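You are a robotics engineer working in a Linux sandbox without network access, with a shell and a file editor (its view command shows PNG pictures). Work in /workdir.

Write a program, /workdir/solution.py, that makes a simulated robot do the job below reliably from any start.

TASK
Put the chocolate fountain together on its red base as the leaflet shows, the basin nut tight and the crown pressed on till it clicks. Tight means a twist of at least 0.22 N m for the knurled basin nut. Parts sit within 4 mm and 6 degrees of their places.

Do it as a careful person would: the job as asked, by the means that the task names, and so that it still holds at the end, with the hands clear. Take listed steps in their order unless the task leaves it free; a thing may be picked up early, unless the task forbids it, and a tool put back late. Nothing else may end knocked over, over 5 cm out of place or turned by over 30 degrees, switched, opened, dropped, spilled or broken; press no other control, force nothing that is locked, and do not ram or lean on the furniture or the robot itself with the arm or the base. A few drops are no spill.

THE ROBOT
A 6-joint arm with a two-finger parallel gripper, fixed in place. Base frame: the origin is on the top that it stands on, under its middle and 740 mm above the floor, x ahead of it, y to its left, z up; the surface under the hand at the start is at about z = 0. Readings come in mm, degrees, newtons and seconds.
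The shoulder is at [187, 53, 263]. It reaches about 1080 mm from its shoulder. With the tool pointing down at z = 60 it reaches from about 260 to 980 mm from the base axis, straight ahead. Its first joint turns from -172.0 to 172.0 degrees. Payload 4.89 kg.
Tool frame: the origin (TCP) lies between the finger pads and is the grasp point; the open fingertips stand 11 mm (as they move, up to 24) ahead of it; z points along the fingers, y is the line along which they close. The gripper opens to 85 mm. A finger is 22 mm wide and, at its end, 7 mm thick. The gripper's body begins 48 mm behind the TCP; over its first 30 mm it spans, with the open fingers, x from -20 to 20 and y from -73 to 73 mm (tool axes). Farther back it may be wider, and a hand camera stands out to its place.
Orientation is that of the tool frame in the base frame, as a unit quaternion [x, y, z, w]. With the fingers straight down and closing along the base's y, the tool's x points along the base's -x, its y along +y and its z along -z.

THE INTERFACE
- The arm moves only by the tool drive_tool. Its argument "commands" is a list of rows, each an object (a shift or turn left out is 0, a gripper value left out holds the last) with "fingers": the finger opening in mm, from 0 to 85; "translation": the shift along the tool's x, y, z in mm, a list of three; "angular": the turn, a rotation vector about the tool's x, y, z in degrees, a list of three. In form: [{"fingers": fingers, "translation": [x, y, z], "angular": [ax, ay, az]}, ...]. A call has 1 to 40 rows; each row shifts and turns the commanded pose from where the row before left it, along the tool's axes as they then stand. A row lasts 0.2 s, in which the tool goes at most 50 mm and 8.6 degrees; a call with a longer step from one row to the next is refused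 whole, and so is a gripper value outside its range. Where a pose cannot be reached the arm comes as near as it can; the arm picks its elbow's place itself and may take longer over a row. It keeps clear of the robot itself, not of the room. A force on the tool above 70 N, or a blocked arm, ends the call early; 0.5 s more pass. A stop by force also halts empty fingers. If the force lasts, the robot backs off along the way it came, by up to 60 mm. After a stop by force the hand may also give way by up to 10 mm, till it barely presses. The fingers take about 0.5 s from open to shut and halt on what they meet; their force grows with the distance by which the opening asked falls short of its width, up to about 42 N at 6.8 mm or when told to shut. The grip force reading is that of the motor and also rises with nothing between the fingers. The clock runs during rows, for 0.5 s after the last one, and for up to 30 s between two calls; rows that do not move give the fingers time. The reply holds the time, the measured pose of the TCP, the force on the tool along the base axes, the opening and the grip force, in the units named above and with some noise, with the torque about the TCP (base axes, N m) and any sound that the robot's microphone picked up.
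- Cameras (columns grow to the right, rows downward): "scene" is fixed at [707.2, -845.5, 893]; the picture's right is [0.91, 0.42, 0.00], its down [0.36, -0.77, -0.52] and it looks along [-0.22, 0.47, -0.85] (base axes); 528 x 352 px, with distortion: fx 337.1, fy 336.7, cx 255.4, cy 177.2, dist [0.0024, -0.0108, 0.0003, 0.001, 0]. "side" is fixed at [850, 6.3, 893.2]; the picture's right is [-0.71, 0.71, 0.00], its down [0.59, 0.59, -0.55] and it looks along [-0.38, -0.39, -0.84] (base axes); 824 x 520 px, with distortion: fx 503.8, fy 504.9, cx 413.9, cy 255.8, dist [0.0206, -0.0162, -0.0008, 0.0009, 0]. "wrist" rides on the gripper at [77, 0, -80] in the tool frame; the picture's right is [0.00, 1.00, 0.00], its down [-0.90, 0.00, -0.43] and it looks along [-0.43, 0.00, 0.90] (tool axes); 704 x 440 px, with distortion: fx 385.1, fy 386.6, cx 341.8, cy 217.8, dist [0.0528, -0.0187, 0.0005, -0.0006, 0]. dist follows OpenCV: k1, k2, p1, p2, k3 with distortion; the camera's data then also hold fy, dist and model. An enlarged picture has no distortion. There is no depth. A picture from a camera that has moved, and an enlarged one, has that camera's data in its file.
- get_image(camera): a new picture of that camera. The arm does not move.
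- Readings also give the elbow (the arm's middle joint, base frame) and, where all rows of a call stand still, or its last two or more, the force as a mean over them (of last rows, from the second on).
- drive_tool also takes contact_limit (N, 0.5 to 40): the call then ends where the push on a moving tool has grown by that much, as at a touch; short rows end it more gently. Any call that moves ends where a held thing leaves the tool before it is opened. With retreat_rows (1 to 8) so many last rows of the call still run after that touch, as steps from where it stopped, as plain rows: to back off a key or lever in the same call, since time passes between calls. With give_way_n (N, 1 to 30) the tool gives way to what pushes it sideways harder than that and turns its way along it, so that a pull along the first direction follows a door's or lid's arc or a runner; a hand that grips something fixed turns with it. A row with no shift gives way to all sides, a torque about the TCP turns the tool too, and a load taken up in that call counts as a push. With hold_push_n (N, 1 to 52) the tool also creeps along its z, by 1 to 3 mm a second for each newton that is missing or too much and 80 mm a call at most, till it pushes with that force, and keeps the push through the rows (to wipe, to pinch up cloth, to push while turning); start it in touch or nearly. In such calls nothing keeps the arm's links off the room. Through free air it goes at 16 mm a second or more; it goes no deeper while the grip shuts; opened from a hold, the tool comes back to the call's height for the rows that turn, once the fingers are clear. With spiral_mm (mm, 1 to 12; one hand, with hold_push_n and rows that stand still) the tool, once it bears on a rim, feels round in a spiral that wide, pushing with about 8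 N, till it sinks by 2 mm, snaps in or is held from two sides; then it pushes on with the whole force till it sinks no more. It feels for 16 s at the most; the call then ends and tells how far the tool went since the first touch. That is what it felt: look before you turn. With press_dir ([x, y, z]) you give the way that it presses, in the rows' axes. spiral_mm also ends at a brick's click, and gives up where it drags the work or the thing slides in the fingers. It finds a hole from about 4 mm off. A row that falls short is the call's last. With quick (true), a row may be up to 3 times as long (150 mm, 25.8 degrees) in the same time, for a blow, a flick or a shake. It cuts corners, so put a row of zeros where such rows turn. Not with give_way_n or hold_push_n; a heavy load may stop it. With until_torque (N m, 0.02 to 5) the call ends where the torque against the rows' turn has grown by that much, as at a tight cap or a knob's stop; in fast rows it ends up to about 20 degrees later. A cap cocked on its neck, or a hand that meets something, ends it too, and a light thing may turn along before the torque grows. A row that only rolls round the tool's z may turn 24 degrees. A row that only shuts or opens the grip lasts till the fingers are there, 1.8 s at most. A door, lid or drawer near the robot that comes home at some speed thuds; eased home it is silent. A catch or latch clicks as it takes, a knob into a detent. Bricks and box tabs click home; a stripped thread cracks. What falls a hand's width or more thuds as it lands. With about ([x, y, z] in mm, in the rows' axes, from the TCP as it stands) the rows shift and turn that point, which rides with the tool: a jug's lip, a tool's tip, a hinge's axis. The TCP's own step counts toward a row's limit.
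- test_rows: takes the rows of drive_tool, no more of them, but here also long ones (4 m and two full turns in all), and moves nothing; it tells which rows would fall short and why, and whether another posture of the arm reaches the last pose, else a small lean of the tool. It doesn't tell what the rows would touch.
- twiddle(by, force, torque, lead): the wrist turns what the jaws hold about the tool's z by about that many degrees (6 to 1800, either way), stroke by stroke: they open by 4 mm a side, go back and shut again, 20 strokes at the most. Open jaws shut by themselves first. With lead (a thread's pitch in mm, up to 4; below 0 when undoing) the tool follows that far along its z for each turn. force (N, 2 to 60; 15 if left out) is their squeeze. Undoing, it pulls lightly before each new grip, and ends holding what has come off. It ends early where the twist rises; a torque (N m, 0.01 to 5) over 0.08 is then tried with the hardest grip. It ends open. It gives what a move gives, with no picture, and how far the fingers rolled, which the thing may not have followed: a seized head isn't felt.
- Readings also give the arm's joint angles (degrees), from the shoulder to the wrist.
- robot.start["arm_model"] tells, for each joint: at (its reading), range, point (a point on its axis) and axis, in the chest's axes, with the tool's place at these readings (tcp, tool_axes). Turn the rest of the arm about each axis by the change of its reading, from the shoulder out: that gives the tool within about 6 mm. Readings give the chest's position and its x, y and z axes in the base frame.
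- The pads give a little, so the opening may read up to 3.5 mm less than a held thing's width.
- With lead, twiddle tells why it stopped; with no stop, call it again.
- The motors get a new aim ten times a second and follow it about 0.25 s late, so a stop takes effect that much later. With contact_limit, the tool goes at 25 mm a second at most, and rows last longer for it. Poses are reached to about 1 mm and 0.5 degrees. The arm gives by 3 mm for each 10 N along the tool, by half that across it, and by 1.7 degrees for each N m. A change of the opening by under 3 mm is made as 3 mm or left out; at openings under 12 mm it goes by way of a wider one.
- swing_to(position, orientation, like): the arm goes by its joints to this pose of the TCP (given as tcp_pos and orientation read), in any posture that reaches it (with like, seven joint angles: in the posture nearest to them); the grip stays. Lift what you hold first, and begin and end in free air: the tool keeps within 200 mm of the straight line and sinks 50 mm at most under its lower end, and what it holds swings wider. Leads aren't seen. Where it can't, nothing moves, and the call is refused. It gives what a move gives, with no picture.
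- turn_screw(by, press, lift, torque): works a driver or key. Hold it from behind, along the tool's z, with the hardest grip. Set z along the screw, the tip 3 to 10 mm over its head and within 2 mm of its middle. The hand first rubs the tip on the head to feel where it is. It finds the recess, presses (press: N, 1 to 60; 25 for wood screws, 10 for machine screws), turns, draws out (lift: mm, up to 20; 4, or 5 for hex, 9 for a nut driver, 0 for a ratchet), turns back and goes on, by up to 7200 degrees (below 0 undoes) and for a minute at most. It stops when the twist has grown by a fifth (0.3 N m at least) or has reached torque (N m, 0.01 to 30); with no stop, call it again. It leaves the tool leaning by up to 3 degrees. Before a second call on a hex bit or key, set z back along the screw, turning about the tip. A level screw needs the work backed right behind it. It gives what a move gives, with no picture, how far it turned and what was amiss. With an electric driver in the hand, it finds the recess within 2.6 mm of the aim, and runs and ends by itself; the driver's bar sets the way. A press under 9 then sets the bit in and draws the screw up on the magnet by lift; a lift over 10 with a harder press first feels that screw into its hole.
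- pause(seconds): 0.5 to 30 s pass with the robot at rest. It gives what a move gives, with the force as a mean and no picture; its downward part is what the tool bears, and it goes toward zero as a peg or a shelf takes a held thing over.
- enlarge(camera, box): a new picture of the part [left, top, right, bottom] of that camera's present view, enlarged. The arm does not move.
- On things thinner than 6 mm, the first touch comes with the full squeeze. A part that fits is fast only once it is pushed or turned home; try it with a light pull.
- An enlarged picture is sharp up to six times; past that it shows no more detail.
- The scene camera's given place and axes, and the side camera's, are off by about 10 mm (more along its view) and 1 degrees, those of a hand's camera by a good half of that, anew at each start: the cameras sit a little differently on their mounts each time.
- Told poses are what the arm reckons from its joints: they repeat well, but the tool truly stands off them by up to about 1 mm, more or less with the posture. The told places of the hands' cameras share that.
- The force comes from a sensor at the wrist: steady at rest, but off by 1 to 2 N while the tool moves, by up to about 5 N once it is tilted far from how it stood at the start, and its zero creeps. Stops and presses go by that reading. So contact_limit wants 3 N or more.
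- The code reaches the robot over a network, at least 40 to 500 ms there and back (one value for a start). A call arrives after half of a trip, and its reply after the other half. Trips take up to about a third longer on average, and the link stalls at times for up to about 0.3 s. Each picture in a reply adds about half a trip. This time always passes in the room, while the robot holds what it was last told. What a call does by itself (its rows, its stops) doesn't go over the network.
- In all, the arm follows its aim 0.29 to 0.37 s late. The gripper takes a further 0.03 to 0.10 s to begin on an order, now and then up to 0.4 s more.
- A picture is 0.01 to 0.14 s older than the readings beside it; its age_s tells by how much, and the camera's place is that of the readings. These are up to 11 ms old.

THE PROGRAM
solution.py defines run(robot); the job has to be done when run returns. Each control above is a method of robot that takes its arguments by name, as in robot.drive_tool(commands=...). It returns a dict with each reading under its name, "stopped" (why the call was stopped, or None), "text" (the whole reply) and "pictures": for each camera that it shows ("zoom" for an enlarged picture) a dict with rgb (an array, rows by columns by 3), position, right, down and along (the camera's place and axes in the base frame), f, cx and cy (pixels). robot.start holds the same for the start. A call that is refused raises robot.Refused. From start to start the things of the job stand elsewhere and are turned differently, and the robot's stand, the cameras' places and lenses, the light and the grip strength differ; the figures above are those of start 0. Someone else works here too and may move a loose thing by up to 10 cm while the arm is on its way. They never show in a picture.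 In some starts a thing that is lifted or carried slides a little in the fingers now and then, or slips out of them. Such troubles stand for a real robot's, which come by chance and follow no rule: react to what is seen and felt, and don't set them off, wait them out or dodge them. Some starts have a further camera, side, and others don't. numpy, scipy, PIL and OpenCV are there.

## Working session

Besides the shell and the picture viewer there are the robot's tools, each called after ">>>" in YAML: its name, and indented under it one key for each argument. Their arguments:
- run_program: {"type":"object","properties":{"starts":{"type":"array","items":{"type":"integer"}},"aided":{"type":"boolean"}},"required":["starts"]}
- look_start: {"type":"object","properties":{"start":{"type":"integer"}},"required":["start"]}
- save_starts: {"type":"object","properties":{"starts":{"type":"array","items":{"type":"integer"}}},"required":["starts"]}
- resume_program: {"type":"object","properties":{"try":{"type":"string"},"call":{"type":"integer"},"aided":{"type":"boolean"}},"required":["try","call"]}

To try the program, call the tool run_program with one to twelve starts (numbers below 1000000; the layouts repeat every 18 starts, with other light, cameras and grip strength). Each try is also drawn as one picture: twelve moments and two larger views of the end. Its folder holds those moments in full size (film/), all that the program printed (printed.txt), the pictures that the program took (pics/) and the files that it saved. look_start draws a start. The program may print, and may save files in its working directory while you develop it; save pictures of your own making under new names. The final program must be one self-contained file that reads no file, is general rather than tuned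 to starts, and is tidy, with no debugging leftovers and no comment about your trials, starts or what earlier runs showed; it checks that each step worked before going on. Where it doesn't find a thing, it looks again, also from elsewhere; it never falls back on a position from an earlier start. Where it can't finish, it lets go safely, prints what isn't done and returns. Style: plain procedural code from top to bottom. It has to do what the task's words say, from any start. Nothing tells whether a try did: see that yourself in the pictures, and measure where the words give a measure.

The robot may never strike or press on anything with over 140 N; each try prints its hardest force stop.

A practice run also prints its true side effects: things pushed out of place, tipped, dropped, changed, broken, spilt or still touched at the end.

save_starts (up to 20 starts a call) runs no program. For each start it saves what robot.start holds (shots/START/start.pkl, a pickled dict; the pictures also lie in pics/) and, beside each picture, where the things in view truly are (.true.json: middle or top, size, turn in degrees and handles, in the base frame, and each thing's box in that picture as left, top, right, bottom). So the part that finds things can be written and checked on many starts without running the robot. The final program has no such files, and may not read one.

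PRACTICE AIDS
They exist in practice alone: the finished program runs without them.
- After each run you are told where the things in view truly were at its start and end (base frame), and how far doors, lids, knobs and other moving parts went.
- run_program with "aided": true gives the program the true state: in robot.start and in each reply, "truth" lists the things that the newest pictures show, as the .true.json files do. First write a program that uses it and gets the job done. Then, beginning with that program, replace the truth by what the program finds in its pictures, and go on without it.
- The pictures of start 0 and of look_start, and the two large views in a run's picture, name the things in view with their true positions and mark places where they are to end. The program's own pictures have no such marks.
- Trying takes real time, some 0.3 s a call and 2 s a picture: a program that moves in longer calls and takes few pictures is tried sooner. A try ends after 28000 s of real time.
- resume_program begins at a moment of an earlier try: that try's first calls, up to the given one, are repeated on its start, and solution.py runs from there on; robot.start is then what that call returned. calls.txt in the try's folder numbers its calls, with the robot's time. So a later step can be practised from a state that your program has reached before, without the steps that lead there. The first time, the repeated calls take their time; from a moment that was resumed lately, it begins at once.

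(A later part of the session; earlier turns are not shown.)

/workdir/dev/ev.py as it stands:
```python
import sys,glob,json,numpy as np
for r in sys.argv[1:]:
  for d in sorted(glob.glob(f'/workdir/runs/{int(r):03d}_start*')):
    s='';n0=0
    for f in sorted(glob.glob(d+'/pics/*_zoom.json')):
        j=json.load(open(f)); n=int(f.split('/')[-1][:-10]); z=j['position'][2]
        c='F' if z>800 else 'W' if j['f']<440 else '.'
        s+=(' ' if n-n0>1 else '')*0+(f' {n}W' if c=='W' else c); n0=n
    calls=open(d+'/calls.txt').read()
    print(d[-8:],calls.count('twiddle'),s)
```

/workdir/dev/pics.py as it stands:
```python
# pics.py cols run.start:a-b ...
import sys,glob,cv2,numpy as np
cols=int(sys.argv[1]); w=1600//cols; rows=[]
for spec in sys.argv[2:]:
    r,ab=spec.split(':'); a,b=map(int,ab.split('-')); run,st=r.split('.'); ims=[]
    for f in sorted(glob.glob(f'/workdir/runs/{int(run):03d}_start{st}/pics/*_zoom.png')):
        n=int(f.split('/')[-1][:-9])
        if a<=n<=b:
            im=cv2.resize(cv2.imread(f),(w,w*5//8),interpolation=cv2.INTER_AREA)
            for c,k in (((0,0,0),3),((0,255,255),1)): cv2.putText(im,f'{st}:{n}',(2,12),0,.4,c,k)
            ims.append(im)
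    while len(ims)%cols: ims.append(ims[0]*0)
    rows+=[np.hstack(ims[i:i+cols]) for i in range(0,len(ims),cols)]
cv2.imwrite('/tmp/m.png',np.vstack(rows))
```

>>> run_program:
  starts: [200,201,202,203,204,205,206,207,208,209,210,211]

```text
start 200: the program ran to its end; ended at 623 s after 278 calls; force stops 0; side effects: none; picture: runs/033_start200/film.png
truly, at the start (base frame, mm): fountain base middle [468.0, -451.0, 48.0], turned -14.0 degrees; fountain basin middle [525.0, -697.0, 22.0], turned 99.0 degrees; fountain auger middle [388.0, -715.0, 59.0], turned 99.0 degrees; fountain tower middle [408.0, -798.0, 72.0], turned 99.0 degrees; large fountain tier middle [445.0, -105.0, 19.0], turned 89.0 degrees; medium fountain tier middle [573.0, -227.0, 19.0], turned 89.0 degrees; small fountain tier middle [590.0, -92.0, 19.0], turned 89.0 degrees; knurled basin nut middle [383.0, -634.0, 13.0], turned 99.0 degrees; fountain crown middle [405.0, -247.0, 15.0], turned -168.0 degrees; chocolate fountain leaflet middle [179.0, -414.0, 133.0], turned 99.0 degrees
truly, at the end (base frame, mm): fountain base middle [468.0, -449.0, 48.0], turned -14.0 degrees; fountain basin middle [467.0, -450.0, 78.0], turned 82.0 degrees; fountain auger middle [467.0, -450.0, 137.0], turned 74.0 degrees; fountain tower middle [468.0, -450.0, 132.0], turned 86.0 degrees; large fountain tier middle [468.0, -450.0, 110.0], turned 74.0 degrees; medium fountain tier middle [468.0, -450.0, 142.0], turned 73.0 degrees; small fountain tier middle [468.0, -450.0, 172.0], turned 74.0 degrees; knurled basin nut middle [468.0, -449.0, 72.0], turned 119.0 degrees; fountain crown middle [468.0, -450.0, 202.0], turned 147.0 degrees; chocolate fountain leaflet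 middle [179.0, -414.0, 133.0], turned 99.0 degrees; tier draining tray middle [504.0, -161.0, 6.0], turned 89.0 degrees
The fountain is assembled.

start 201: the program ran to its end; ended at 677 s after 280 calls; force stops 0; side effects: none; picture: runs/033_start201/film.png
truly, at the start (base frame, mm): fountain base middle [395.0, -401.0, 48.0], turned 86.0 degrees; fountain basin middle [467.0, -696.0, 22.0], turned 94.0 degrees; fountain auger middle [329.0, -701.0, 59.0], turned 94.0 degrees; fountain tower middle [341.0, -785.0, 72.0], turned 94.0 degrees; large fountain tier middle [353.0, -50.0, 19.0], turned 97.0 degrees; medium fountain tier middle [497.0, -153.0, 19.0], turned 97.0 degrees; small fountain tier middle [475.0, -44.0, 19.0], turned 107.0 degrees; knurled basin nut middle [331.0, -621.0, 13.0], turned 94.0 degrees; fountain crown middle [403.0, -205.0, 15.0], turned 133.0 degrees; tier draining tray middle [420.0, -97.0, 6.0], turned 97.0 degrees
truly, at the end (base frame, mm): fountain base middle [394.0, -398.0, 48.0], turned 86.0 degrees; fountain basin middle [394.0, -398.0, 78.0], turned 80.0 degrees; fountain auger middle [394.0, -399.0, 137.0], turned 85.0 degrees; fountain tower middle [395.0, -399.0, 132.0], turned 74.0 degrees; large fountain tier middle [395.0, -399.0, 109.0], turned 78.0 degrees; medium fountain tier middle [395.0, -399.0, 142.0], turned 78.0 degrees; small fountain tier middle [395.0, -399.0, 172.0], turned 73.0 degrees; knurled basin nut middle [394.0, -398.0, 72.0], turned 83.0 degrees; fountain crown middle [395.0, -399.0, 202.0], turned 144.0 degrees; chocolate fountain leaflet middle [114.0, -448.0, 133.0], turned 98.0 degrees
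The fountain is assembled.

start 202: the program ran to its end; ended at 631 s after 291 calls; force stops 0; side effects: none; picture: runs/033_start202/film.png
truly, at the start (base frame, mm): fountain base middle [496.0, -412.0, 48.0], turned 124.0 degrees; fountain basin middle [515.0, -717.0, 22.0], turned 90.0 degrees; fountain auger middle [377.0, -712.0, 59.0], turned 90.0 degrees; fountain tower middle [383.0, -797.0, 72.0], turned 90.0 degrees; large fountain tier middle [402.0, -79.0, 19.0], turned 90.0 degrees; medium fountain tier middle [531.0, -200.0, 19.0], turned 90.0 degrees; small fountain tier middle [547.0, -65.0, 19.0], turned 90.0 degrees; knurled basin nut middle [384.0, -632.0, 13.0], turned 90.0 degrees; fountain crown middle [348.0, -209.0, 15.0], turned -155.0 degrees; tier draining tray middle [462.0, -135.0, 6.0], turned 90.0 degrees
truly, at the end (base frame, mm): fountain base middle [495.0, -410.0, 48.0], turned 124.0 degrees; fountain basin middle [495.0, -411.0, 78.0], turned 74.0 degrees; fountain auger middle [495.0, -410.0, 137.0], turned 124.0 degrees; fountain tower middle [495.0, -411.0, 132.0], turned 79.0 degrees; large fountain tier middle [495.0, -411.0, 109.0], turned 78.0 degrees; medium fountain tier middle [495.0, -411.0, 142.0], turned 79.0 degrees; small fountain tier middle [495.0, -411.0, 172.0], turned 76.0 degrees; knurled basin nut middle [495.0, -410.0, 72.0], turned 40.0 degrees; fountain crown middle [495.0, -411.0, 202.0], turned -107.0 degrees; chocolate fountain leaflet middle [169.0, -473.0, 133.0], turned 89.0 degrees; basin draining tray middle [475.0, -717.0, 7.0], turned 90.0 degrees
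The fountain is assembled.

start 203: the program ran to its end; ended at 613 s after 298 calls; force stops 0; side effects: none; picture: runs/033_start203/film.png
truly, at the start (base frame, mm): fountain base middle [395.0, -439.0, 48.0], turned 160.0 degrees; fountain basin middle [467.0, -743.0, 22.0], turned 80.0 degrees; fountain auger middle [332.0, -713.0, 59.0], turned 80.0 degrees; fountain tower middle [323.0, -798.0, 72.0], turned 80.0 degrees; large fountain tier middle [360.0, -94.0, 19.0], turned 85.0 degrees; medium fountain tier middle [480.0, -224.0, 19.0], turned 85.0 degrees; small fountain tier middle [506.0, -91.0, 19.0], turned 85.0 degrees; knurled basin nut middle [354.0, -636.0, 13.0], turned 80.0 degrees; fountain crown middle [353.0, -202.0, 15.0], turned -100.0 degrees; tier draining tray middle [415.0, -154.0, 6.0], turned 85.0 degrees; chocolate fountain leaflet middle [110.0, -508.0, 133.0], turned 92.0 degrees
truly, at the end (base frame, mm): fountain base middle [394.0, -436.0, 48.0], turned 159.0 degrees; fountain basin middle [394.0, -437.0, 78.0], turned 64.0 degrees; fountain auger middle [394.0, -437.0, 137.0], turned 68.0 degrees; fountain tower middle [394.0, -437.0, 132.0], turned 59.0 degrees; large fountain tier middle [394.0, -438.0, 110.0], turned 79.0 degrees; medium fountain tier middle [394.0, -437.0, 142.0], turned 79.0 degrees; small fountain tier middle [394.0, -437.0, 172.0], turned 64.0 degrees; knurled basin nut middle [394.0, -436.0, 72.0], turned 67.0 degrees; fountain crown middle [394.0, -437.0, 202.0], turned -151.0 degrees; chocolate fountain leaflet middle [110.0, -508.0, 133.0], turned 92.0 degrees; tier draining tray middle [415.0, -154.0, 6.0], turned 85.0 degrees
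The fountain is assembled.

start 204: the program ran to its end; ended at 642 s after 307 calls; force stops 0; side effects: none; picture: runs/033_start204/film.png
truly, at the start (base frame, mm): fountain base middle [463.0, -416.0, 48.0], turned 80.0 degrees; fountain basin middle [511.0, -689.0, 22.0], turned 98.0 degrees; fountain auger middle [374.0, -702.0, 59.0], turned 98.0 degrees; fountain tower middle [391.0, -786.0, 72.0], turned 98.0 degrees; large fountain tier middle [434.0, -62.0, 19.0], turned 93.0 degrees; medium fountain tier middle [570.0, -174.0, 19.0], turned 93.0 degrees; small fountain tier middle [578.0, -39.0, 19.0], turned 93.0 degrees; knurled basin nut middle [371.0, -622.0, 13.0], turned 98.0 degrees; fountain crown middle [398.0, -223.0, 15.0], turned 146.0 degrees; chocolate fountain leaflet middle [157.0, -376.0, 133.0], turned 94.0 degrees; tier draining tray middle [497.0, -113.0, 6.0], turned 93.0 degrees
truly, at the end (base frame, mm): fountain base middle [462.0, -414.0, 48.0], turned 80.0 degrees; fountain basin middle [462.0, -415.0, 78.0], turned 94.0 degrees; fountain auger middle [462.0, -415.0, 137.0], turned 80.0 degrees; fountain tower middle [462.0, -415.0, 132.0], turned 66.0 degrees; large fountain tier middle [463.0, -415.0, 110.0], turned 87.0 degrees; medium fountain tier middle [463.0, -415.0, 142.0], turned 89.0 degrees; small fountain tier middle [462.0, -415.0, 172.0], turned 82.0 degrees; knurled basin nut middle [462.0, -414.0, 72.0], turned 102.0 degrees; fountain crown middle [462.0, -415.0, 202.0], turned 167.0 degrees; chocolate fountain leaflet middle [157.0, -376.0, 133.0], turned 94.0 degrees; basin draining tray middle [471.0, -694.0, 7.0], turned 98.0 degrees
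The fountain is assembled.

start 205: the program ran to its end; ended at 621 s after 312 calls; force stops 0; side effects: none; picture: runs/033_start205/film.png
truly, at the start (base frame, mm): fountain base middle [428.0, -447.0, 48.0], turned -143.0 degrees; fountain basin middle [508.0, -705.0, 22.0], turned 93.0 degrees; fountain auger middle [370.0, -706.0, 59.0], turned 93.0 degrees; fountain tower middle [380.0, -791.0, 72.0], turned 93.0 degrees; large fountain tier middle [437.0, -122.0, 19.0], turned 84.0 degrees; medium fountain tier middle [553.0, -256.0, 19.0], turned 84.0 degrees; small fountain tier middle [583.0, -124.0, 19.0], turned 84.0 degrees; knurled basin nut middle [374.0, -626.0, 13.0], turned 93.0 degrees; fountain crown middle [391.0, -272.0, 15.0], turned 94.0 degrees; tier draining tray middle [490.0, -184.0, 6.0], turned 84.0 degrees
truly, at the end (base frame, mm): fountain base middle [426.0, -445.0, 48.0], turned -143.0 degrees; fountain basin middle [426.0, -445.0, 78.0], turned 82.0 degrees; fountain auger middle [426.0, -445.0, 137.0], turned 37.0 degrees; fountain tower middle [426.0, -445.0, 132.0], turned 70.0 degrees; large fountain tier middle [426.0, -445.0, 110.0], turned 62.0 degrees; medium fountain tier middle [426.0, -445.0, 142.0], turned 77.0 degrees; small fountain tier middle [426.0, -445.0, 172.0], turned 73.0 degrees; knurled basin nut middle [426.0, -445.0, 72.0], turned 96.0 degrees; fountain crown middle [426.0, -445.0, 202.0], turned 117.0 degrees; chocolate fountain leaflet middle [166.0, -403.0, 133.0], turned 94.0 degrees
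The fountain is assembled.

start 206: the program ran to its end; ended at 628 s after 311 calls; force stops 0; side effects: none; picture: runs/033_start206/film.png
truly, at the start (base frame, mm): fountain base middle [497.0, -409.0, 48.0], turned -68.0 degrees; fountain basin middle [518.0, -697.0, 22.0], turned 79.0 degrees; fountain auger middle [383.0, -666.0, 59.0], turned 79.0 degrees; fountain tower middle [373.0, -751.0, 72.0], turned 79.0 degrees; large fountain tier middle [405.0, -102.0, 19.0], turned 86.0 degrees; medium fountain tier middle [526.0, -231.0, 19.0], turned 86.0 degrees; small fountain tier middle [563.0, -111.0, 19.0], turned 51.0 degrees; knurled basin nut middle [406.0, -589.0, 13.0], turned 79.0 degrees; fountain crown middle [417.0, -230.0, 15.0], turned 114.0 degrees; chocolate fountain leaflet middle [152.0, -385.0, 133.0], turned 79.0 degrees; basin draining tray middle [478.0, -689.0, 7.0], turned 79.0 degrees
truly, at the end (base frame, mm): fountain base middle [495.0, -408.0, 48.0], turned -68.0 degrees; fountain basin middle [496.0, -408.0, 78.0], turned 78.0 degrees; fountain auger middle [496.0, -407.0, 137.0], turned 113.0 degrees; fountain tower middle [495.0, -408.0, 132.0], turned 77.0 degrees; large fountain tier middle [496.0, -408.0, 109.0], turned 78.0 degrees; medium fountain tier middle [495.0, -408.0, 142.0], turned 33.0 degrees; small fountain tier middle [495.0, -408.0, 172.0], turned 19.0 degrees; knurled basin nut middle [495.0, -408.0, 72.0], turned 99.0 degrees; fountain crown middle [495.0, -408.0, 202.0], turned 83.0 degrees; tier draining tray middle [461.0, -161.0, 6.0], turned 86.0 degrees; chocolate fountain leaflet middle [152.0, -385.0, 133.0], turned 79.0 degrees
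The fountain is assembled.

start 207: the program ran to its end; ended at 611 s after 299 calls; force stops 0; side effects: none; picture: runs/033_start207/film.png
truly, at the start (base frame, mm): fountain base middle [431.0, -417.0, 48.0], turned 164.0 degrees; fountain basin middle [501.0, -692.0, 22.0], turned 93.0 degrees; fountain auger middle [363.0, -694.0, 59.0], turned 93.0 degrees; fountain tower middle [373.0, -779.0, 72.0], turned 93.0 degrees; large fountain tier middle [441.0, -196.0, 19.0], turned -86.0 degrees; medium fountain tier middle [589.0, -197.0, 19.0], turned 23.0 degrees; small fountain tier middle [591.0, -80.0, 19.0], turned 89.0 degrees; knurled basin nut middle [366.0, -614.0, 13.0], turned 93.0 degrees; fountain crown middle [531.0, 13.0, 11.0], turned -179.0 degrees; tier draining tray middle [505.0, -149.0, 6.0], turned 89.0 degrees
truly, at the end (base frame, mm): fountain base middle [429.0, -414.0, 48.0], turned 164.0 degrees; fountain basin middle [429.0, -415.0, 78.0], turned 78.0 degrees; fountain auger middle [430.0, -414.0, 137.0], turned 74.0 degrees; fountain tower middle [429.0, -414.0, 132.0], turned 74.0 degrees; large fountain tier middle [428.0, -414.0, 110.0], turned -88.0 degrees; medium fountain tier middle [429.0, -414.0, 142.0], turned 6.0 degrees; small fountain tier middle [429.0, -414.0, 172.0], turned 58.0 degrees; knurled basin nut middle [429.0, -414.0, 72.0], turned 46.0 degrees; fountain crown middle [429.0, -414.0, 202.0], turned 121.0 degrees; chocolate fountain leaflet middle [183.0, -463.0, 133.0], turned 91.0 degrees; basin draining tray middle [461.0, -694.0, 7.0], turned 93.0 degrees
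The fountain is assembled.

start 208: the program ran to its end; ended at 620 s after 281 calls; force stops 0; side effects: none; picture: runs/033_start208/film.png
truly, at the start (base frame, mm): fountain base middle [412.0, -463.0, 48.0], turned -8.0 degrees; fountain basin middle [457.0, -738.0, 22.0], turned 95.0 degrees; fountain auger middle [319.0, -746.0, 59.0], turned 95.0 degrees; fountain tower middle [333.0, -830.0, 72.0], turned 95.0 degrees; large fountain tier middle [394.0, -148.0, 19.0], turned 86.0 degrees; medium fountain tier middle [515.0, -276.0, 19.0], turned 86.0 degrees; small fountain tier middle [539.0, -142.0, 19.0], turned 86.0 degrees; knurled basin nut middle [320.0, -665.0, 13.0], turned 95.0 degrees; fountain crown middle [419.0, -284.0, 15.0], turned 15.0 degrees; chocolate fountain leaflet middle [138.0, -443.0, 133.0], turned 86.0 degrees; tier draining tray middle [450.0, -206.0, 6.0], turned 86.0 degrees
truly, at the end (base frame, mm): fountain base middle [411.0, -461.0, 48.0], turned -8.0 degrees; fountain basin middle [411.0, -461.0, 78.0], turned 84.0 degrees; fountain auger middle [411.0, -461.0, 137.0], turned 81.0 degrees; fountain tower middle [411.0, -460.0, 132.0], turned 82.0 degrees; large fountain tier middle [411.0, -461.0, 109.0], turned 79.0 degrees; medium fountain tier middle [411.0, -461.0, 142.0], turned 78.0 degrees; small fountain tier middle [412.0, -460.0, 172.0], turned 59.0 degrees; knurled basin nut middle [411.0, -461.0, 72.0], turned 84.0 degrees; fountain crown middle [411.0, -460.0, 202.0], turned 38.0 degrees; chocolate fountain leaflet middle [138.0, -443.0, 133.0], turned 86.0 degrees; tier draining tray middle [450.0, -206.0, 6.0], turned 86.0 degrees
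The fountain is assembled.

start 209: the program ran to its end; ended at 614 s after 280 calls; force stops 0; side effects: none; picture: runs/033_start209/film.png
truly, at the start (base frame, mm): fountain base middle [457.0, -412.0, 48.0], turned -145.0 degrees; fountain basin middle [519.0, -679.0, 22.0], turned 84.0 degrees; fountain auger middle [382.0, -660.0, 59.0], turned 84.0 degrees; fountain tower middle [379.0, -745.0, 72.0], turned 84.0 degrees; large fountain tier middle [430.0, -54.0, 19.0], turned 87.0 degrees; medium fountain tier middle [561.0, -192.0, 19.0], turned -96.0 degrees; small fountain tier middle [562.0, -63.0, 19.0], turned 158.0 degrees; knurled basin nut middle [398.0, -581.0, 13.0], turned 84.0 degrees; fountain crown middle [414.0, -203.0, 15.0], turned -15.0 degrees; tier draining tray middle [487.0, -112.0, 6.0], turned 87.0 degrees
truly, at the end (base frame, mm): fountain base middle [456.0, -409.0, 48.0], turned -145.0 degrees; fountain basin middle [455.0, -409.0, 78.0], turned 69.0 degrees; fountain auger middle [455.0, -409.0, 137.0], turned 125.0 degrees; fountain tower middle [456.0, -408.0, 132.0], turned 74.0 degrees; large fountain tier middle [456.0, -408.0, 110.0], turned 62.0 degrees; medium fountain tier middle [456.0, -408.0, 142.0], turned -106.0 degrees; small fountain tier middle [456.0, -408.0, 172.0], turned 133.0 degrees; knurled basin nut middle [456.0, -409.0, 72.0], turned 75.0 degrees; fountain crown middle [456.0, -408.0, 202.0], turned 5.0 degrees; chocolate fountain leaflet middle [177.0, -429.0, 133.0], turned 87.0 degrees; basin draining tray middle [479.0, -675.0, 7.0], turned 84.0 degrees
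The fountain is assembled.

start 210: the program ran to its end; ended at 631 s after 304 calls; force stops 0; side effects: none; picture: runs/033_start210/film.png
truly, at the start (base frame, mm): fountain base middle [526.0, -378.0, 48.0], turned 171.0 degrees; fountain basin middle [540.0, -690.0, 22.0], turned 90.0 degrees; fountain auger middle [402.0, -685.0, 59.0], turned 90.0 degrees; fountain tower middle [408.0, -770.0, 72.0], turned 90.0 degrees; large fountain tier middle [413.0, -37.0, 19.0], turned 84.0 degrees; medium fountain tier middle [531.0, -169.0, 19.0], turned 84.0 degrees; small fountain tier middle [559.0, -36.0, 19.0], turned 84.0 degrees; knurled basin nut middle [410.0, -605.0, 13.0], turned 90.0 degrees; fountain crown middle [391.0, -188.0, 15.0], turned -103.0 degrees; tier draining tray middle [468.0, -97.0, 6.0], turned 84.0 degrees
truly, at the end (base frame, mm): fountain base middle [525.0, -376.0, 48.0], turned 171.0 degrees; fountain basin middle [525.0, -377.0, 78.0], turned 93.0 degrees; fountain auger middle [525.0, -376.0, 137.0], turned 80.0 degrees; fountain tower middle [525.0, -376.0, 132.0], turned 80.0 degrees; large fountain tier middle [525.0, -376.0, 110.0], turned 74.0 degrees; medium fountain tier middle [525.0, -376.0, 142.0], turned 77.0 degrees; small fountain tier middle [525.0, -376.0, 172.0], turned 60.0 degrees; knurled basin nut middle [525.0, -376.0, 72.0], turned 110.0 degrees; fountain crown middle [525.0, -376.0, 202.0], turned -69.0 degrees; chocolate fountain leaflet middle [169.0, -454.0, 133.0], turned 91.0 degrees; basin draining tray middle [500.0, -690.0, 7.0], turned 90.0 degrees
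The fountain is assembled.

start 211: the program ran to its end; ended at 790 s after 309 calls; force stops 0; side effects: none; picture: runs/033_start211/film.png
truly, at the start (base frame, mm): fountain base middle [619.0, 9.0, 48.0], turned -87.0 degrees; fountain basin middle [477.0, -220.0, 22.0], turned 46.0 degrees; fountain auger middle [381.0, -120.0, 59.0], turned 46.0 degrees; fountain tower middle [326.0, -185.0, 72.0], turned 46.0 degrees; large fountain tier middle [782.0, 297.0, 19.0], turned 67.0 degrees; medium fountain tier middle [779.0, 105.0, 19.0], turned -130.0 degrees; small fountain tier middle [924.0, 193.0, 19.0], turned -57.0 degrees; knurled basin nut middle [443.0, -69.0, 13.0], turned 46.0 degrees; fountain crown middle [691.0, 189.0, 15.0], turned 49.0 degrees; chocolate fountain leaflet middle [456.0, 282.0, 133.0], turned 46.0 degrees; bread crumbs canister middle [212.0, 636.0, 285.0], turned 154.0 degrees; rice vinegar bottle middle [-35.0, 389.0, 320.0], turned 124.0 degrees
truly, at the end (base frame, mm): fountain base middle [617.0, 9.0, 48.0], turned -87.0 degrees; fountain basin middle [617.0, 9.0, 78.0], turned 62.0 degrees; fountain auger middle [617.0, 9.0, 137.0], turned 89.0 degrees; fountain tower middle [617.0, 8.0, 132.0], turned 108.0 degrees; large fountain tier middle [617.0, 9.0, 110.0], turned 24.0 degrees; medium fountain tier middle [617.0, 9.0, 142.0], turned -160.0 degrees; small fountain tier middle [617.0, 8.0, 172.0], turned -41.0 degrees; knurled basin nut middle [617.0, 9.0, 72.0], turned 64.0 degrees; fountain crown middle [617.0, 8.0, 202.0], turned 51.0 degrees; chocolate fountain leaflet middle [456.0, 282.0, 133.0], turned 46.0 degrees; tier draining tray middle [796.0, 197.0, 6.0], turned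 49.0 degrees
The fountain is assembled.
```

```bash
cd /workdir && python3 dev/ev.py 33
```

```text
start200 4  4W. 8W.... 19W. 23W...... 33W.... 40W..... 52W 57W 61W. 66W. 75W...... 96W....... 136W.......... 166W......... 198W.......... 228W.......... 257W........ 283W.........
start201 3 F. 8W....F. 23W....... 35W.... 42W..... 55W 60W 64W. 69W. 78W....... 100W...... 138W.......... 168W......... 198W........... 230W........... 261W........ 287W.........
start202 4  4WF 8W.... 19WF 23W...... 33W.... 40W..... 52W 56W 61W. 65W. 74W....... 96W....... 136W.......... 165W.......... 200W......... 229W......... 256W... 267W........ 293W..........
start203 4 FF 8W....FF 23W.... 30W.... 37W..... 49W 54W 58W. 62W 66W. 75W...... 95W....... 143W.......... 173W........ 201W.......... 231W..... 243W........... 274W........ 300W..........
start204 4 F. 7W....F. 23W....... 34W.... 41W..... 53W 58W 62W. 66W. 75W........ 98W....... 147W........... 179W.......... 217W......... 246W......... 273W... 284W........ 310W..........
start205 4 FF 8W....FF 22W..... 31W.... 38W..... 50W 53W 57W 61W. 65W. 75W....... 96W....... 145W............... 184W........ 215W.......... 246W.......... 275W... 285W......... 314W..........
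start206 3 F. 8W....F. 23W..... 32W.... 39W..... 51W 53W 58W 62W. 66W. 75W...... 96W...... 134W.......... 164W......... 195W.......... 226W..... 242W..... 254W........... 285W......... 313W..........
start207 4 .F 8W.....F 22W.... 30W.... 37W..... 49W 53W 57W. 61W. 70W.... 84W....... 104W....... 149W........... 180W........ 212W........... 246W......... 273W.......... 303W.........
start208 3  4W. 8W.... 19W. 23W..... 31W.... 38W..... 51W 55W 60W. 64W. 73W....... 95W...... 132W........... 164W.......... 200W.......... 230W.......... 259W........ 285W.........
start209 4 FF 8W....FF 23W..... 31W.... 38W.... 47W 50W 55W 60W. 64W. 73W..... 92W....... 139W.......... 169W........ 197W.... 207W..... 227W.......... 256W......... 284W.........
start210 4 FF 8W....FF 23W.... 30W.... 37W..... 49W 54W 58W. 62W. 71W...... 91W....... 139W............ 174W........... 215W.......... 246W.......... 274W.......... 306W..........
start211 4  4W. 8W.... 19W. 24W.... 32W. 36W.... 44W..... 57W..... 70W 72W 77W 81W. 86W. 95W........ 117W....... 162W.............. 203W........ 235W......... 264W........... 295W........ 321W.........
```

>>> run_program:
  starts: [212,213,214,215,216,217,90013,180014,270015,360007,450002,540009]

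```text
start 212: the program ran to its end; ended at 642 s after 294 calls; force stops 0; side effects: none; picture: runs/034_start212/film.png
truly, at the start (base frame, mm): fountain base middle [687.0, 30.0, 48.0], turned 68.0 degrees; fountain basin middle [529.0, -236.0, 22.0], turned 42.0 degrees; fountain auger middle [441.0, -129.0, 59.0], turned 42.0 degrees; fountain tower middle [382.0, -190.0, 72.0], turned 42.0 degrees; large fountain tier middle [915.0, 292.0, 19.0], turned 42.0 degrees; medium fountain tier middle [911.0, 93.0, 19.0], turned 134.0 degrees; small fountain tier middle [988.0, 162.0, 19.0], turned -48.0 degrees; knurled basin nut middle [506.0, -82.0, 13.0], turned 42.0 degrees; fountain crown middle [847.0, 197.0, 15.0], turned -3.0 degrees; chocolate fountain leaflet middle [500.0, 252.0, 133.0], turned 51.0 degrees; rice vinegar bottle middle [35.0, 389.0, 320.0], turned 124.0 degrees
truly, at the end (base frame, mm): fountain base middle [685.0, 31.0, 48.0], turned 68.0 degrees; fountain basin middle [684.0, 31.0, 78.0], turned 57.0 degrees; fountain auger middle [685.0, 31.0, 137.0], turned 64.0 degrees; fountain tower middle [685.0, 31.0, 132.0], turned 125.0 degrees; large fountain tier middle [685.0, 31.0, 110.0], turned -10.0 degrees; medium fountain tier middle [685.0, 31.0, 142.0], turned 98.0 degrees; small fountain tier middle [685.0, 31.0, 172.0], turned -27.0 degrees; knurled basin nut middle [685.0, 31.0, 72.0], turned 75.0 degrees; fountain crown middle [685.0, 31.0, 202.0], turned -26.0 degrees; chocolate fountain leaflet middle [500.0, 252.0, 133.0], turned 51.0 degrees; basin draining tray middle [503.0, -206.0, 7.0], turned 42.0 degrees
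The fountain is assembled.

start 213: the program ran to its end; ended at 642 s after 286 calls; force stops 0; side effects: none; picture: runs/034_start213/film.png
truly, at the start (base frame, mm): fountain base middle [676.0, -3.0, 48.0], turned 47.0 degrees; fountain basin middle [518.0, -191.0, 22.0], turned 44.0 degrees; fountain auger middle [426.0, -89.0, 59.0], turned 44.0 degrees; fountain tower middle [369.0, -152.0, 72.0], turned 44.0 degrees; large fountain tier middle [877.0, 300.0, 19.0], turned 54.0 degrees; medium fountain tier middle [911.0, 127.0, 19.0], turned 54.0 degrees; small fountain tier middle [978.0, 207.0, 19.0], turned -131.0 degrees; knurled basin nut middle [489.0, -39.0, 13.0], turned 44.0 degrees; fountain crown middle [759.0, 220.0, 15.0], turned -82.0 degrees; basin draining tray middle [491.0, -163.0, 7.0], turned 44.0 degrees
truly, at the end (base frame, mm): fountain base middle [673.0, -2.0, 48.0], turned 47.0 degrees; fountain basin middle [673.0, -1.0, 78.0], turned 62.0 degrees; fountain auger middle [673.0, -1.0, 137.0], turned 45.0 degrees; fountain tower middle [673.0, -1.0, 132.0], turned 122.0 degrees; large fountain tier middle [673.0, -1.0, 109.0], turned 58.0 degrees; medium fountain tier middle [673.0, -1.0, 142.0], turned 73.0 degrees; small fountain tier middle [673.0, -1.0, 172.0], turned -113.0 degrees; knurled basin nut middle [673.0, -2.0, 72.0], turned 64.0 degrees; fountain crown middle [673.0, -1.0, 202.0], turned -78.0 degrees; chocolate fountain leaflet middle [520.0, 287.0, 133.0], turned 35.0 degrees; basin draining tray middle [491.0, -163.0, 7.0], turned 44.0 degrees
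The fountain is assembled.

start 214: the program ran to its end; ended at 639 s after 297 calls; force stops 0; side effects: none; picture: runs/034_start214/film.png
truly, at the start (base frame, mm): fountain base middle [452.0, -408.0, 48.0], turned -151.0 degrees; fountain basin middle [525.0, -666.0, 22.0], turned 88.0 degrees; fountain auger middle [388.0, -656.0, 59.0], turned 88.0 degrees; fountain tower middle [390.0, -741.0, 72.0], turned 88.0 degrees; large fountain tier middle [398.0, -55.0, 19.0], turned 95.0 degrees; medium fountain tier middle [556.0, -179.0, 19.0], turned 177.0 degrees; small fountain tier middle [541.0, -28.0, 19.0], turned 95.0 degrees; knurled basin nut middle [399.0, -576.0, 13.0], turned 88.0 degrees; fountain crown middle [372.0, -175.0, 15.0], turned -96.0 degrees; chocolate fountain leaflet middle [175.0, -489.0, 133.0], turned 96.0 degrees; tier draining tray middle [463.0, -105.0, 6.0], turned 95.0 degrees
truly, at the end (base frame, mm): fountain base middle [451.0, -406.0, 48.0], turned -151.0 degrees; fountain basin middle [451.0, -406.0, 78.0], turned 84.0 degrees; fountain auger middle [451.0, -405.0, 137.0], turned 119.0 degrees; fountain tower middle [451.0, -405.0, 132.0], turned 74.0 degrees; large fountain tier middle [451.0, -406.0, 110.0], turned 81.0 degrees; medium fountain tier middle [451.0, -405.0, 142.0], turned 163.0 degrees; small fountain tier middle [451.0, -406.0, 172.0], turned 64.0 degrees; knurled basin nut middle [451.0, -406.0, 72.0], turned 90.0 degrees; fountain crown middle [451.0, -405.0, 202.0], turned -140.0 degrees; chocolate fountain leaflet middle [175.0, -489.0, 133.0], turned 96.0 degrees; tier draining tray middle [463.0, -105.0, 6.0], turned 95.0 degrees
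The fountain is assembled.

start 215: the program ran to its end; ended at 624 s after 280 calls; force stops 0; side effects: none; picture: runs/034_start215/film.png
truly, at the start (base frame, mm): fountain base middle [374.0, -471.0, 48.0], turned 80.0 degrees; fountain basin middle [428.0, -740.0, 22.0], turned 95.0 degrees; fountain auger middle [290.0, -748.0, 59.0], turned 95.0 degrees; fountain tower middle [304.0, -832.0, 72.0], turned 95.0 degrees; large fountain tier middle [310.0, -140.0, 19.0], turned 90.0 degrees; medium fountain tier middle [457.0, -274.0, 19.0], turned -103.0 degrees; small fountain tier middle [465.0, -112.0, 19.0], turned -49.0 degrees; knurled basin nut middle [290.0, -667.0, 13.0], turned 95.0 degrees; fountain crown middle [291.0, -305.0, 15.0], turned -133.0 degrees; chocolate fountain leaflet middle [56.0, -500.0, 133.0], turned 87.0 degrees; basin draining tray middle [388.0, -743.0, 7.0], turned 95.0 degrees
truly, at the end (base frame, mm): fountain base middle [374.0, -469.0, 48.0], turned 80.0 degrees; fountain basin middle [374.0, -469.0, 78.0], turned 82.0 degrees; fountain auger middle [373.0, -469.0, 137.0], turned 80.0 degrees; fountain tower middle [373.0, -469.0, 132.0], turned 82.0 degrees; large fountain tier middle [373.0, -469.0, 110.0], turned 93.0 degrees; medium fountain tier middle [374.0, -469.0, 142.0], turned -106.0 degrees; small fountain tier middle [373.0, -469.0, 172.0], turned -72.0 degrees; knurled basin nut middle [374.0, -469.0, 72.0], turned 113.0 degrees; fountain crown middle [373.0, -469.0, 202.0], turned -99.0 degrees; chocolate fountain leaflet middle [56.0, -500.0, 133.0], turned 87.0 degrees; basin draining tray middle [388.0, -743.0, 7.0], turned 95.0 degrees
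The fountain is assembled.

start 216: the program ran to its end; ended at 726 s after 279 calls; force stops 0; side effects: none; picture: runs/034_start216/film.png
truly, at the start (base frame, mm): fountain base middle [423.0, -399.0, 48.0], turned 68.0 degrees; fountain basin middle [518.0, -663.0, 22.0], turned 86.0 degrees; fountain auger middle [381.0, -648.0, 59.0], turned 86.0 degrees; fountain tower middle [381.0, -734.0, 72.0], turned 86.0 degrees; large fountain tier middle [398.0, -67.0, 19.0], turned 91.0 degrees; medium fountain tier middle [530.0, -184.0, 19.0], turned 91.0 degrees; small fountain tier middle [516.0, -27.0, 19.0], turned -79.0 degrees; knurled basin nut middle [394.0, -569.0, 13.0], turned 86.0 degrees; fountain crown middle [413.0, -205.0, 15.0], turned -68.0 degrees; chocolate fountain leaflet middle [156.0, -430.0, 133.0], turned 79.0 degrees
truly, at the end (base frame, mm): fountain base middle [422.0, -397.0, 48.0], turned 68.0 degrees; fountain basin middle [422.0, -398.0, 78.0], turned 73.0 degrees; fountain auger middle [422.0, -397.0, 137.0], turned 68.0 degrees; fountain tower middle [422.0, -397.0, 132.0], turned 67.0 degrees; large fountain tier middle [422.0, -397.0, 109.0], turned 68.0 degrees; medium fountain tier middle [423.0, -397.0, 142.0], turned 68.0 degrees; small fountain tier middle [422.0, -397.0, 172.0], turned -117.0 degrees; knurled basin nut middle [422.0, -397.0, 72.0], turned 91.0 degrees; fountain crown middle [422.0, -397.0, 202.0], turned -45.0 degrees; chocolate fountain leaflet middle [156.0, -430.0, 133.0], turned 79.0 degrees; basin draining tray middle [478.0, -660.0, 7.0], turned 86.0 degrees
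The fountain is assembled.

start 217: the program ran to its end; ended at 615 s after 275 calls; force stops 0; side effects: none; picture: runs/034_start217/film.png
truly, at the start (base frame, mm): fountain base middle [495.0, -376.0, 48.0], turned 18.0 degrees; fountain basin middle [540.0, -662.0, 22.0], turned 92.0 degrees; fountain auger middle [402.0, -661.0, 59.0], turned 92.0 degrees; fountain tower middle [411.0, -745.0, 72.0], turned 92.0 degrees; large fountain tier middle [400.0, -19.0, 19.0], turned 161.0 degrees; medium fountain tier middle [537.0, -130.0, 19.0], turned 87.0 degrees; small fountain tier middle [559.0, 4.0, 19.0], turned 87.0 degrees; knurled basin nut middle [408.0, -580.0, 13.0], turned 92.0 degrees; fountain crown middle [414.0, -164.0, 15.0], turned 177.0 degrees; chocolate fountain leaflet middle [175.0, -379.0, 133.0], turned 83.0 degrees
truly, at the end (base frame, mm): fountain base middle [494.0, -374.0, 48.0], turned 17.0 degrees; fountain basin middle [494.0, -374.0, 78.0], turned 76.0 degrees; fountain auger middle [494.0, -374.0, 137.0], turned 106.0 degrees; fountain tower middle [495.0, -374.0, 132.0], turned 78.0 degrees; large fountain tier middle [494.0, -374.0, 110.0], turned 147.0 degrees; medium fountain tier middle [495.0, -374.0, 142.0], turned 74.0 degrees; small fountain tier middle [495.0, -374.0, 172.0], turned 58.0 degrees; knurled basin nut middle [494.0, -374.0, 72.0], turned 94.0 degrees; fountain crown middle [495.0, -374.0, 202.0], turned 134.0 degrees; chocolate fountain leaflet middle [175.0, -379.0, 133.0], turned 83.0 degrees; tier draining tray middle [471.0, -61.0, 6.0], turned 87.0 degrees
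The fountain is assembled.

start 90013: the program ran to its end; ended at 581 s after 283 calls; force stops 0; side effects: none; picture: runs/034_start90013/film.png
truly, at the start (base frame, mm): fountain base middle [619.0, 9.0, 48.0], turned -87.0 degrees; fountain basin middle [477.0, -220.0, 22.0], turned 46.0 degrees; fountain auger middle [381.0, -120.0, 59.0], turned 46.0 degrees; fountain tower middle [326.0, -185.0, 72.0], turned 46.0 degrees; large fountain tier middle [782.0, 297.0, 19.0], turned 67.0 degrees; medium fountain tier middle [779.0, 105.0, 19.0], turned -130.0 degrees; small fountain tier middle [924.0, 193.0, 19.0], turned -57.0 degrees; knurled basin nut middle [443.0, -69.0, 13.0], turned 46.0 degrees; fountain crown middle [691.0, 189.0, 15.0], turned 49.0 degrees; bread crumbs canister middle [212.0, 636.0, 285.0], turned 154.0 degrees; chocolate fountain leaflet middle [456.0, 282.0, 133.0], turned 46.0 degrees; rice vinegar bottle middle [-35.0, 389.0, 320.0], turned 124.0 degrees
truly, at the end (base frame, mm): fountain base middle [615.0, 10.0, 48.0], turned -87.0 degrees; fountain basin middle [616.0, 10.0, 78.0], turned 64.0 degrees; fountain auger middle [616.0, 10.0, 137.0], turned 93.0 degrees; fountain tower middle [616.0, 10.0, 132.0], turned 140.0 degrees; large fountain tier middle [615.0, 11.0, 109.0], turned 21.0 degrees; medium fountain tier middle [616.0, 10.0, 142.0], turned -152.0 degrees; small fountain tier middle [616.0, 10.0, 172.0], turned -100.0 degrees; knurled basin nut middle [615.0, 10.0, 72.0], turned 65.0 degrees; fountain crown middle [616.0, 10.0, 202.0], turned 34.0 degrees; basin draining tray middle [448.0, -192.0, 7.0], turned 46.0 degrees
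The fountain is assembled.

start 180014: the program ran to its end; ended at 613 s after 286 calls; force stops 0; side effects: none; picture: runs/034_start180014/film.png
truly, at the start (base frame, mm): fountain base middle [687.0, 30.0, 48.0], turned 68.0 degrees; fountain basin middle [529.0, -235.0, 22.0], turned 42.0 degrees; fountain auger middle [441.0, -129.0, 59.0], turned 42.0 degrees; fountain tower middle [382.0, -190.0, 72.0], turned 42.0 degrees; large fountain tier middle [915.0, 292.0, 19.0], turned 42.0 degrees; medium fountain tier middle [911.0, 93.0, 19.0], turned 134.0 degrees; small fountain tier middle [988.0, 162.0, 19.0], turned -48.0 degrees; knurled basin nut middle [506.0, -82.0, 13.0], turned 42.0 degrees; fountain crown middle [847.0, 197.0, 15.0], turned -3.0 degrees; chocolate fountain leaflet middle [500.0, 252.0, 133.0], turned 51.0 degrees; basin draining tray middle [503.0, -206.0, 7.0], turned 42.0 degrees
truly, at the end (base frame, mm): fountain base middle [685.0, 30.0, 48.0], turned 68.0 degrees; fountain basin middle [685.0, 30.0, 78.0], turned 66.0 degrees; fountain auger middle [686.0, 31.0, 137.0], turned 67.0 degrees; fountain tower middle [686.0, 31.0, 132.0], turned 141.0 degrees; large fountain tier middle [686.0, 31.0, 109.0], turned -9.0 degrees; medium fountain tier middle [686.0, 31.0, 142.0], turned 96.0 degrees; small fountain tier middle [686.0, 31.0, 172.0], turned -90.0 degrees; knurled basin nut middle [685.0, 30.0, 72.0], turned 92.0 degrees; fountain crown middle [686.0, 31.0, 202.0], turned -27.0 degrees; chocolate fountain leaflet middle [500.0, 252.0, 133.0], turned 51.0 degrees; basin draining tray middle [503.0, -206.0, 7.0], turned 42.0 degrees
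The fountain is assembled.

start 270015: the program ran to its end; ended at 632 s after 290 calls; force stops 0; side effects: none; picture: runs/034_start270015/film.png
truly, at the start (base frame, mm): fountain base middle [676.0, -3.0, 48.0], turned 47.0 degrees; fountain basin middle [518.0, -191.0, 22.0], turned 44.0 degrees; fountain auger middle [426.0, -89.0, 59.0], turned 44.0 degrees; fountain tower middle [369.0, -152.0, 72.0], turned 44.0 degrees; large fountain tier middle [877.0, 300.0, 19.0], turned 54.0 degrees; medium fountain tier middle [911.0, 127.0, 19.0], turned 54.0 degrees; small fountain tier middle [978.0, 207.0, 19.0], turned -131.0 degrees; knurled basin nut middle [489.0, -39.0, 13.0], turned 44.0 degrees; fountain crown middle [759.0, 220.0, 15.0], turned -82.0 degrees; basin draining tray middle [491.0, -163.0, 7.0], turned 44.0 degrees
truly, at the end (base frame, mm): fountain base middle [672.0, -1.0, 48.0], turned 47.0 degrees; fountain basin middle [672.0, -1.0, 78.0], turned 60.0 degrees; fountain auger middle [672.0, -1.0, 137.0], turned 47.0 degrees; fountain tower middle [672.0, 0.0, 132.0], turned 137.0 degrees; large fountain tier middle [672.0, 0.0, 110.0], turned 57.0 degrees; medium fountain tier middle [672.0, 0.0, 142.0], turned 88.0 degrees; small fountain tier middle [672.0, 0.0, 172.0], turned -113.0 degrees; knurled basin nut middle [672.0, -1.0, 72.0], turned 64.0 degrees; fountain crown middle [672.0, 0.0, 202.0], turned -124.0 degrees; basin draining tray middle [491.0, -163.0, 7.0], turned 44.0 degrees; chocolate fountain leaflet middle [520.0, 287.0, 133.0], turned 35.0 degrees
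The fountain is assembled.

start 360007: the program ran to its end; ended at 652 s after 315 calls; force stops 0; side effects: none; picture: runs/034_start360007/film.png
truly, at the start (base frame, mm): fountain base middle [428.0, -447.0, 48.0], turned -143.0 degrees; fountain basin middle [508.0, -705.0, 22.0], turned 93.0 degrees; fountain auger middle [370.0, -706.0, 59.0], turned 93.0 degrees; fountain tower middle [380.0, -791.0, 72.0], turned 93.0 degrees; large fountain tier middle [437.0, -122.0, 19.0], turned 84.0 degrees; medium fountain tier middle [553.0, -256.0, 19.0], turned 84.0 degrees; small fountain tier middle [583.0, -124.0, 19.0], turned 84.0 degrees; knurled basin nut middle [374.0, -626.0, 13.0], turned 93.0 degrees; fountain crown middle [391.0, -272.0, 15.0], turned 94.0 degrees; chocolate fountain leaflet middle [166.0, -403.0, 133.0], turned 94.0 degrees; basin draining tray middle [468.0, -707.0, 7.0], turned 93.0 degrees
truly, at the end (base frame, mm): fountain base middle [427.0, -445.0, 48.0], turned -143.0 degrees; fountain basin middle [427.0, -445.0, 78.0], turned 79.0 degrees; fountain auger middle [427.0, -445.0, 137.0], turned 128.0 degrees; fountain tower middle [427.0, -445.0, 132.0], turned 72.0 degrees; large fountain tier middle [427.0, -445.0, 109.0], turned 71.0 degrees; medium fountain tier middle [427.0, -445.0, 142.0], turned 77.0 degrees; small fountain tier middle [427.0, -445.0, 172.0], turned 61.0 degrees; knurled basin nut middle [427.0, -445.0, 72.0], turned 99.0 degrees; fountain crown middle [427.0, -445.0, 202.0], turned 57.0 degrees; chocolate fountain leaflet middle [166.0, -403.0, 133.0], turned 94.0 degrees; tier draining tray middle [490.0, -184.0, 6.0], turned 84.0 degrees
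The fountain is assembled.

start 450002: the program ran to its end; ended at 578 s after 280 calls; force stops 0; side effects: none; picture: runs/034_start450002/film.png
truly, at the start (base frame, mm): fountain base middle [468.0, -451.0, 48.0], turned -14.0 degrees; fountain basin middle [525.0, -697.0, 22.0], turned 99.0 degrees; fountain auger middle [388.0, -715.0, 59.0], turned 99.0 degrees; fountain tower middle [408.0, -798.0, 72.0], turned 99.0 degrees; large fountain tier middle [445.0, -105.0, 19.0], turned 89.0 degrees; medium fountain tier middle [573.0, -227.0, 19.0], turned 89.0 degrees; small fountain tier middle [590.0, -92.0, 19.0], turned 89.0 degrees; knurled basin nut middle [383.0, -634.0, 13.0], turned 99.0 degrees; fountain crown middle [405.0, -247.0, 15.0], turned -168.0 degrees; tier draining tray middle [504.0, -161.0, 6.0], turned 89.0 degrees; chocolate fountain leaflet middle [179.0, -414.0, 133.0], turned 99.0 degrees
truly, at the end (base frame, mm): fountain base middle [467.0, -449.0, 48.0], turned -14.0 degrees; fountain basin middle [467.0, -449.0, 78.0], turned 81.0 degrees; fountain auger middle [467.0, -449.0, 137.0], turned 74.0 degrees; fountain tower middle [467.0, -449.0, 132.0], turned 83.0 degrees; large fountain tier middle [467.0, -449.0, 110.0], turned 73.0 degrees; medium fountain tier middle [467.0, -449.0, 142.0], turned 73.0 degrees; small fountain tier middle [467.0, -449.0, 172.0], turned 73.0 degrees; knurled basin nut middle [467.0, -449.0, 72.0], turned 119.0 degrees; fountain crown middle [467.0, -449.0, 202.0], turned 146.0 degrees; chocolate fountain leaflet middle [179.0, -414.0, 133.0], turned 99.0 degrees; tier draining tray middle [504.0, -161.0, 6.0], turned 89.0 degrees
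The fountain is assembled.

start 540009: the program ran to its end; ended at 604 s after 309 calls; force stops 0; side effects: none; picture: runs/034_start540009/film.png
truly, at the start (base frame, mm): fountain base middle [431.0, -417.0, 48.0], turned 164.0 degrees; fountain basin middle [501.0, -692.0, 22.0], turned 93.0 degrees; fountain auger middle [363.0, -694.0, 59.0], turned 93.0 degrees; fountain tower middle [373.0, -779.0, 72.0], turned 93.0 degrees; large fountain tier middle [441.0, -196.0, 19.0], turned -86.0 degrees; medium fountain tier middle [589.0, -197.0, 19.0], turned 23.0 degrees; small fountain tier middle [591.0, -80.0, 19.0], turned 89.0 degrees; knurled basin nut middle [367.0, -614.0, 13.0], turned 93.0 degrees; fountain crown middle [531.0, 13.0, 11.0], turned -179.0 degrees; tier draining tray middle [505.0, -149.0, 6.0], turned 89.0 degrees
truly, at the end (base frame, mm): fountain base middle [430.0, -414.0, 48.0], turned 164.0 degrees; fountain basin middle [429.0, -414.0, 78.0], turned 79.0 degrees; fountain auger middle [430.0, -414.0, 137.0], turned 74.0 degrees; fountain tower middle [430.0, -413.0, 132.0], turned 76.0 degrees; large fountain tier middle [430.0, -413.0, 110.0], turned -90.0 degrees; medium fountain tier middle [430.0, -413.0, 142.0], turned 9.0 degrees; small fountain tier middle [430.0, -413.0, 172.0], turned 59.0 degrees; knurled basin nut middle [430.0, -414.0, 72.0], turned 82.0 degrees; fountain crown middle [430.0, -413.0, 202.0], turned 152.0 degrees; chocolate fountain leaflet middle [183.0, -463.0, 133.0], turned 91.0 degrees; basin draining tray middle [461.0, -694.0, 7.0], turned 93.0 degrees
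The fountain is assembled.
```

```bash
cd /workdir && python3 dev/ev.py 34 && python3 dev/pics.py 12 33.202:256-272 33.203:231-246 33.204:273-288 33.205:275-288 33.206:226-258 33.207:70-90 33.211:44-62
```

```text
rt180014 4  4WF 8W.... 19WF 23W.... 31W.... 38W..... 50W 55W 60W. 64W. 73W...... 93W....... 139W.......... 169W........ 197W........... 229W........... 260W.......... 289W..........
start212 4 FF 8W....FF 22W....... 34W.... 41W..... 54W 59W 63W. 68W. 77W....... 97W....... 140W.......... 170W.......... 207W........... 239W........... 270W.......... 299W.........
start213 4 FF 8W....FF 23W..... 32W.... 39W..... 51W 56W 61W. 66W. 75W....... 96W....... 140W........... 173W......... 206W........... 238W......... 266W........ 292W.........
start214 4 FF 8W....FF 23W..... 32W.... 39W..... 52W..... 64W 66W 71W 75W. 79W 83W. 92W........ 114W....... 155W.......... 184W........ 216W.......... 246W......... 274W........ 300W..........
start215 4 FF 8W....FF 23W.... 31W.... 38W..... 50W 55W 59W. 63W. 73W........ 96W....... 138W.......... 168W........ 199W.......... 229W.......... 258W........ 284W.........
start216 3 FF 8W....FF 24W...... 35W.... 43W..... 56W 61W 65W. 70W. 79W....... 100W...... 136W........... 168W........ 199W......... 228W.......... 257W......... 285W..........
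start217 4  4W. 8W.... 19W. 23W..... 31W.... 38W..... 51W 56W 60W. 64W. 73W....... 95W....... 136W.......... 165W........ 194W.......... 225W.......... 253W........ 280W.........
rt270015 4 FF 8W....FF 23W...... 33W.... 40W.... 49W 52W 57W 62W. 66W. 75W........ 98W....... 142W........... 175W........ 203W.... 212W.... 222W..... 242W......... 270W........ 296W.........
rt360007 4  4WF 8W.... 19WF 23W....... 34W.... 41W..... 54W 59W 63W. 67W. 76W........ 99W....... 149W............ 185W......... 216W.... 226W........... 258W........... 290W......... 319W..........
rt450002 3  4WF 8W.... 19WF 23W...... 33W.... 40W..... 53W 57W 61W. 65W. 74W..... 93W...... 130W........... 163W......... 194W.......... 225W.......... 255W......... 283W.........
rt540009 4 FF 8W....FF 22W....... 34W.... 41W..... 54W 58W 62W. 66W. 75W..... 94W....... 137W.......... 167W........... 207W..... 225W......... 255W......... 283W.......... 312W..........
art90013 4 FF 8W....FF 22W...... 32W.... 39W..... 52W 56W 60W. 64W. 75W....... 95W....... 138W........... 171W........ 200W......... 229W.......... 257W......... 286W.........
```

View /tmp/m.png

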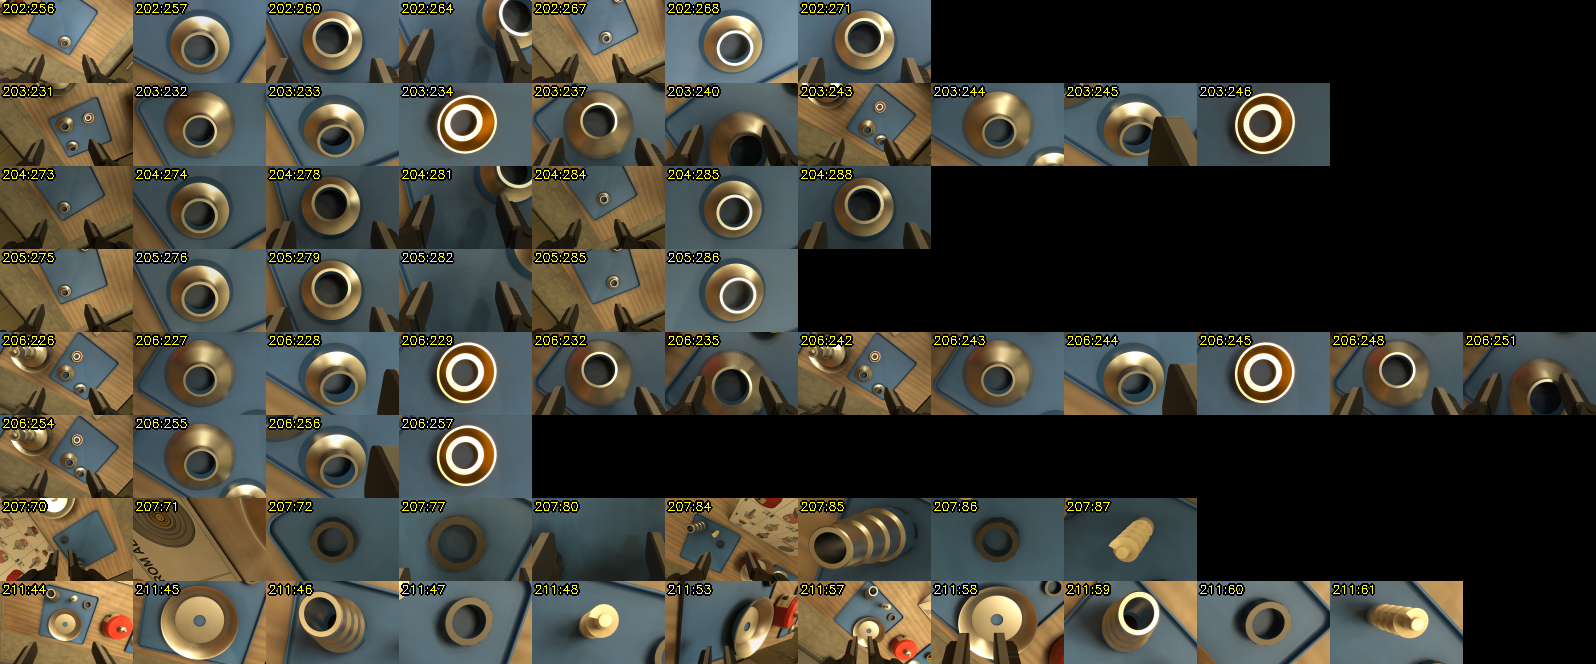

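```bash
cd /workdir && python3 dev/pics.py 13 34.214:45-53 34.270015:203-230 34.360007:216-234 34.540009:167-206 34.540009:207-232 34.212:170-206 33.210:174-214 33.204:179-216 33.205:150-183 33.211:168-202 33.209:197-215
```

```text
(no output)
```

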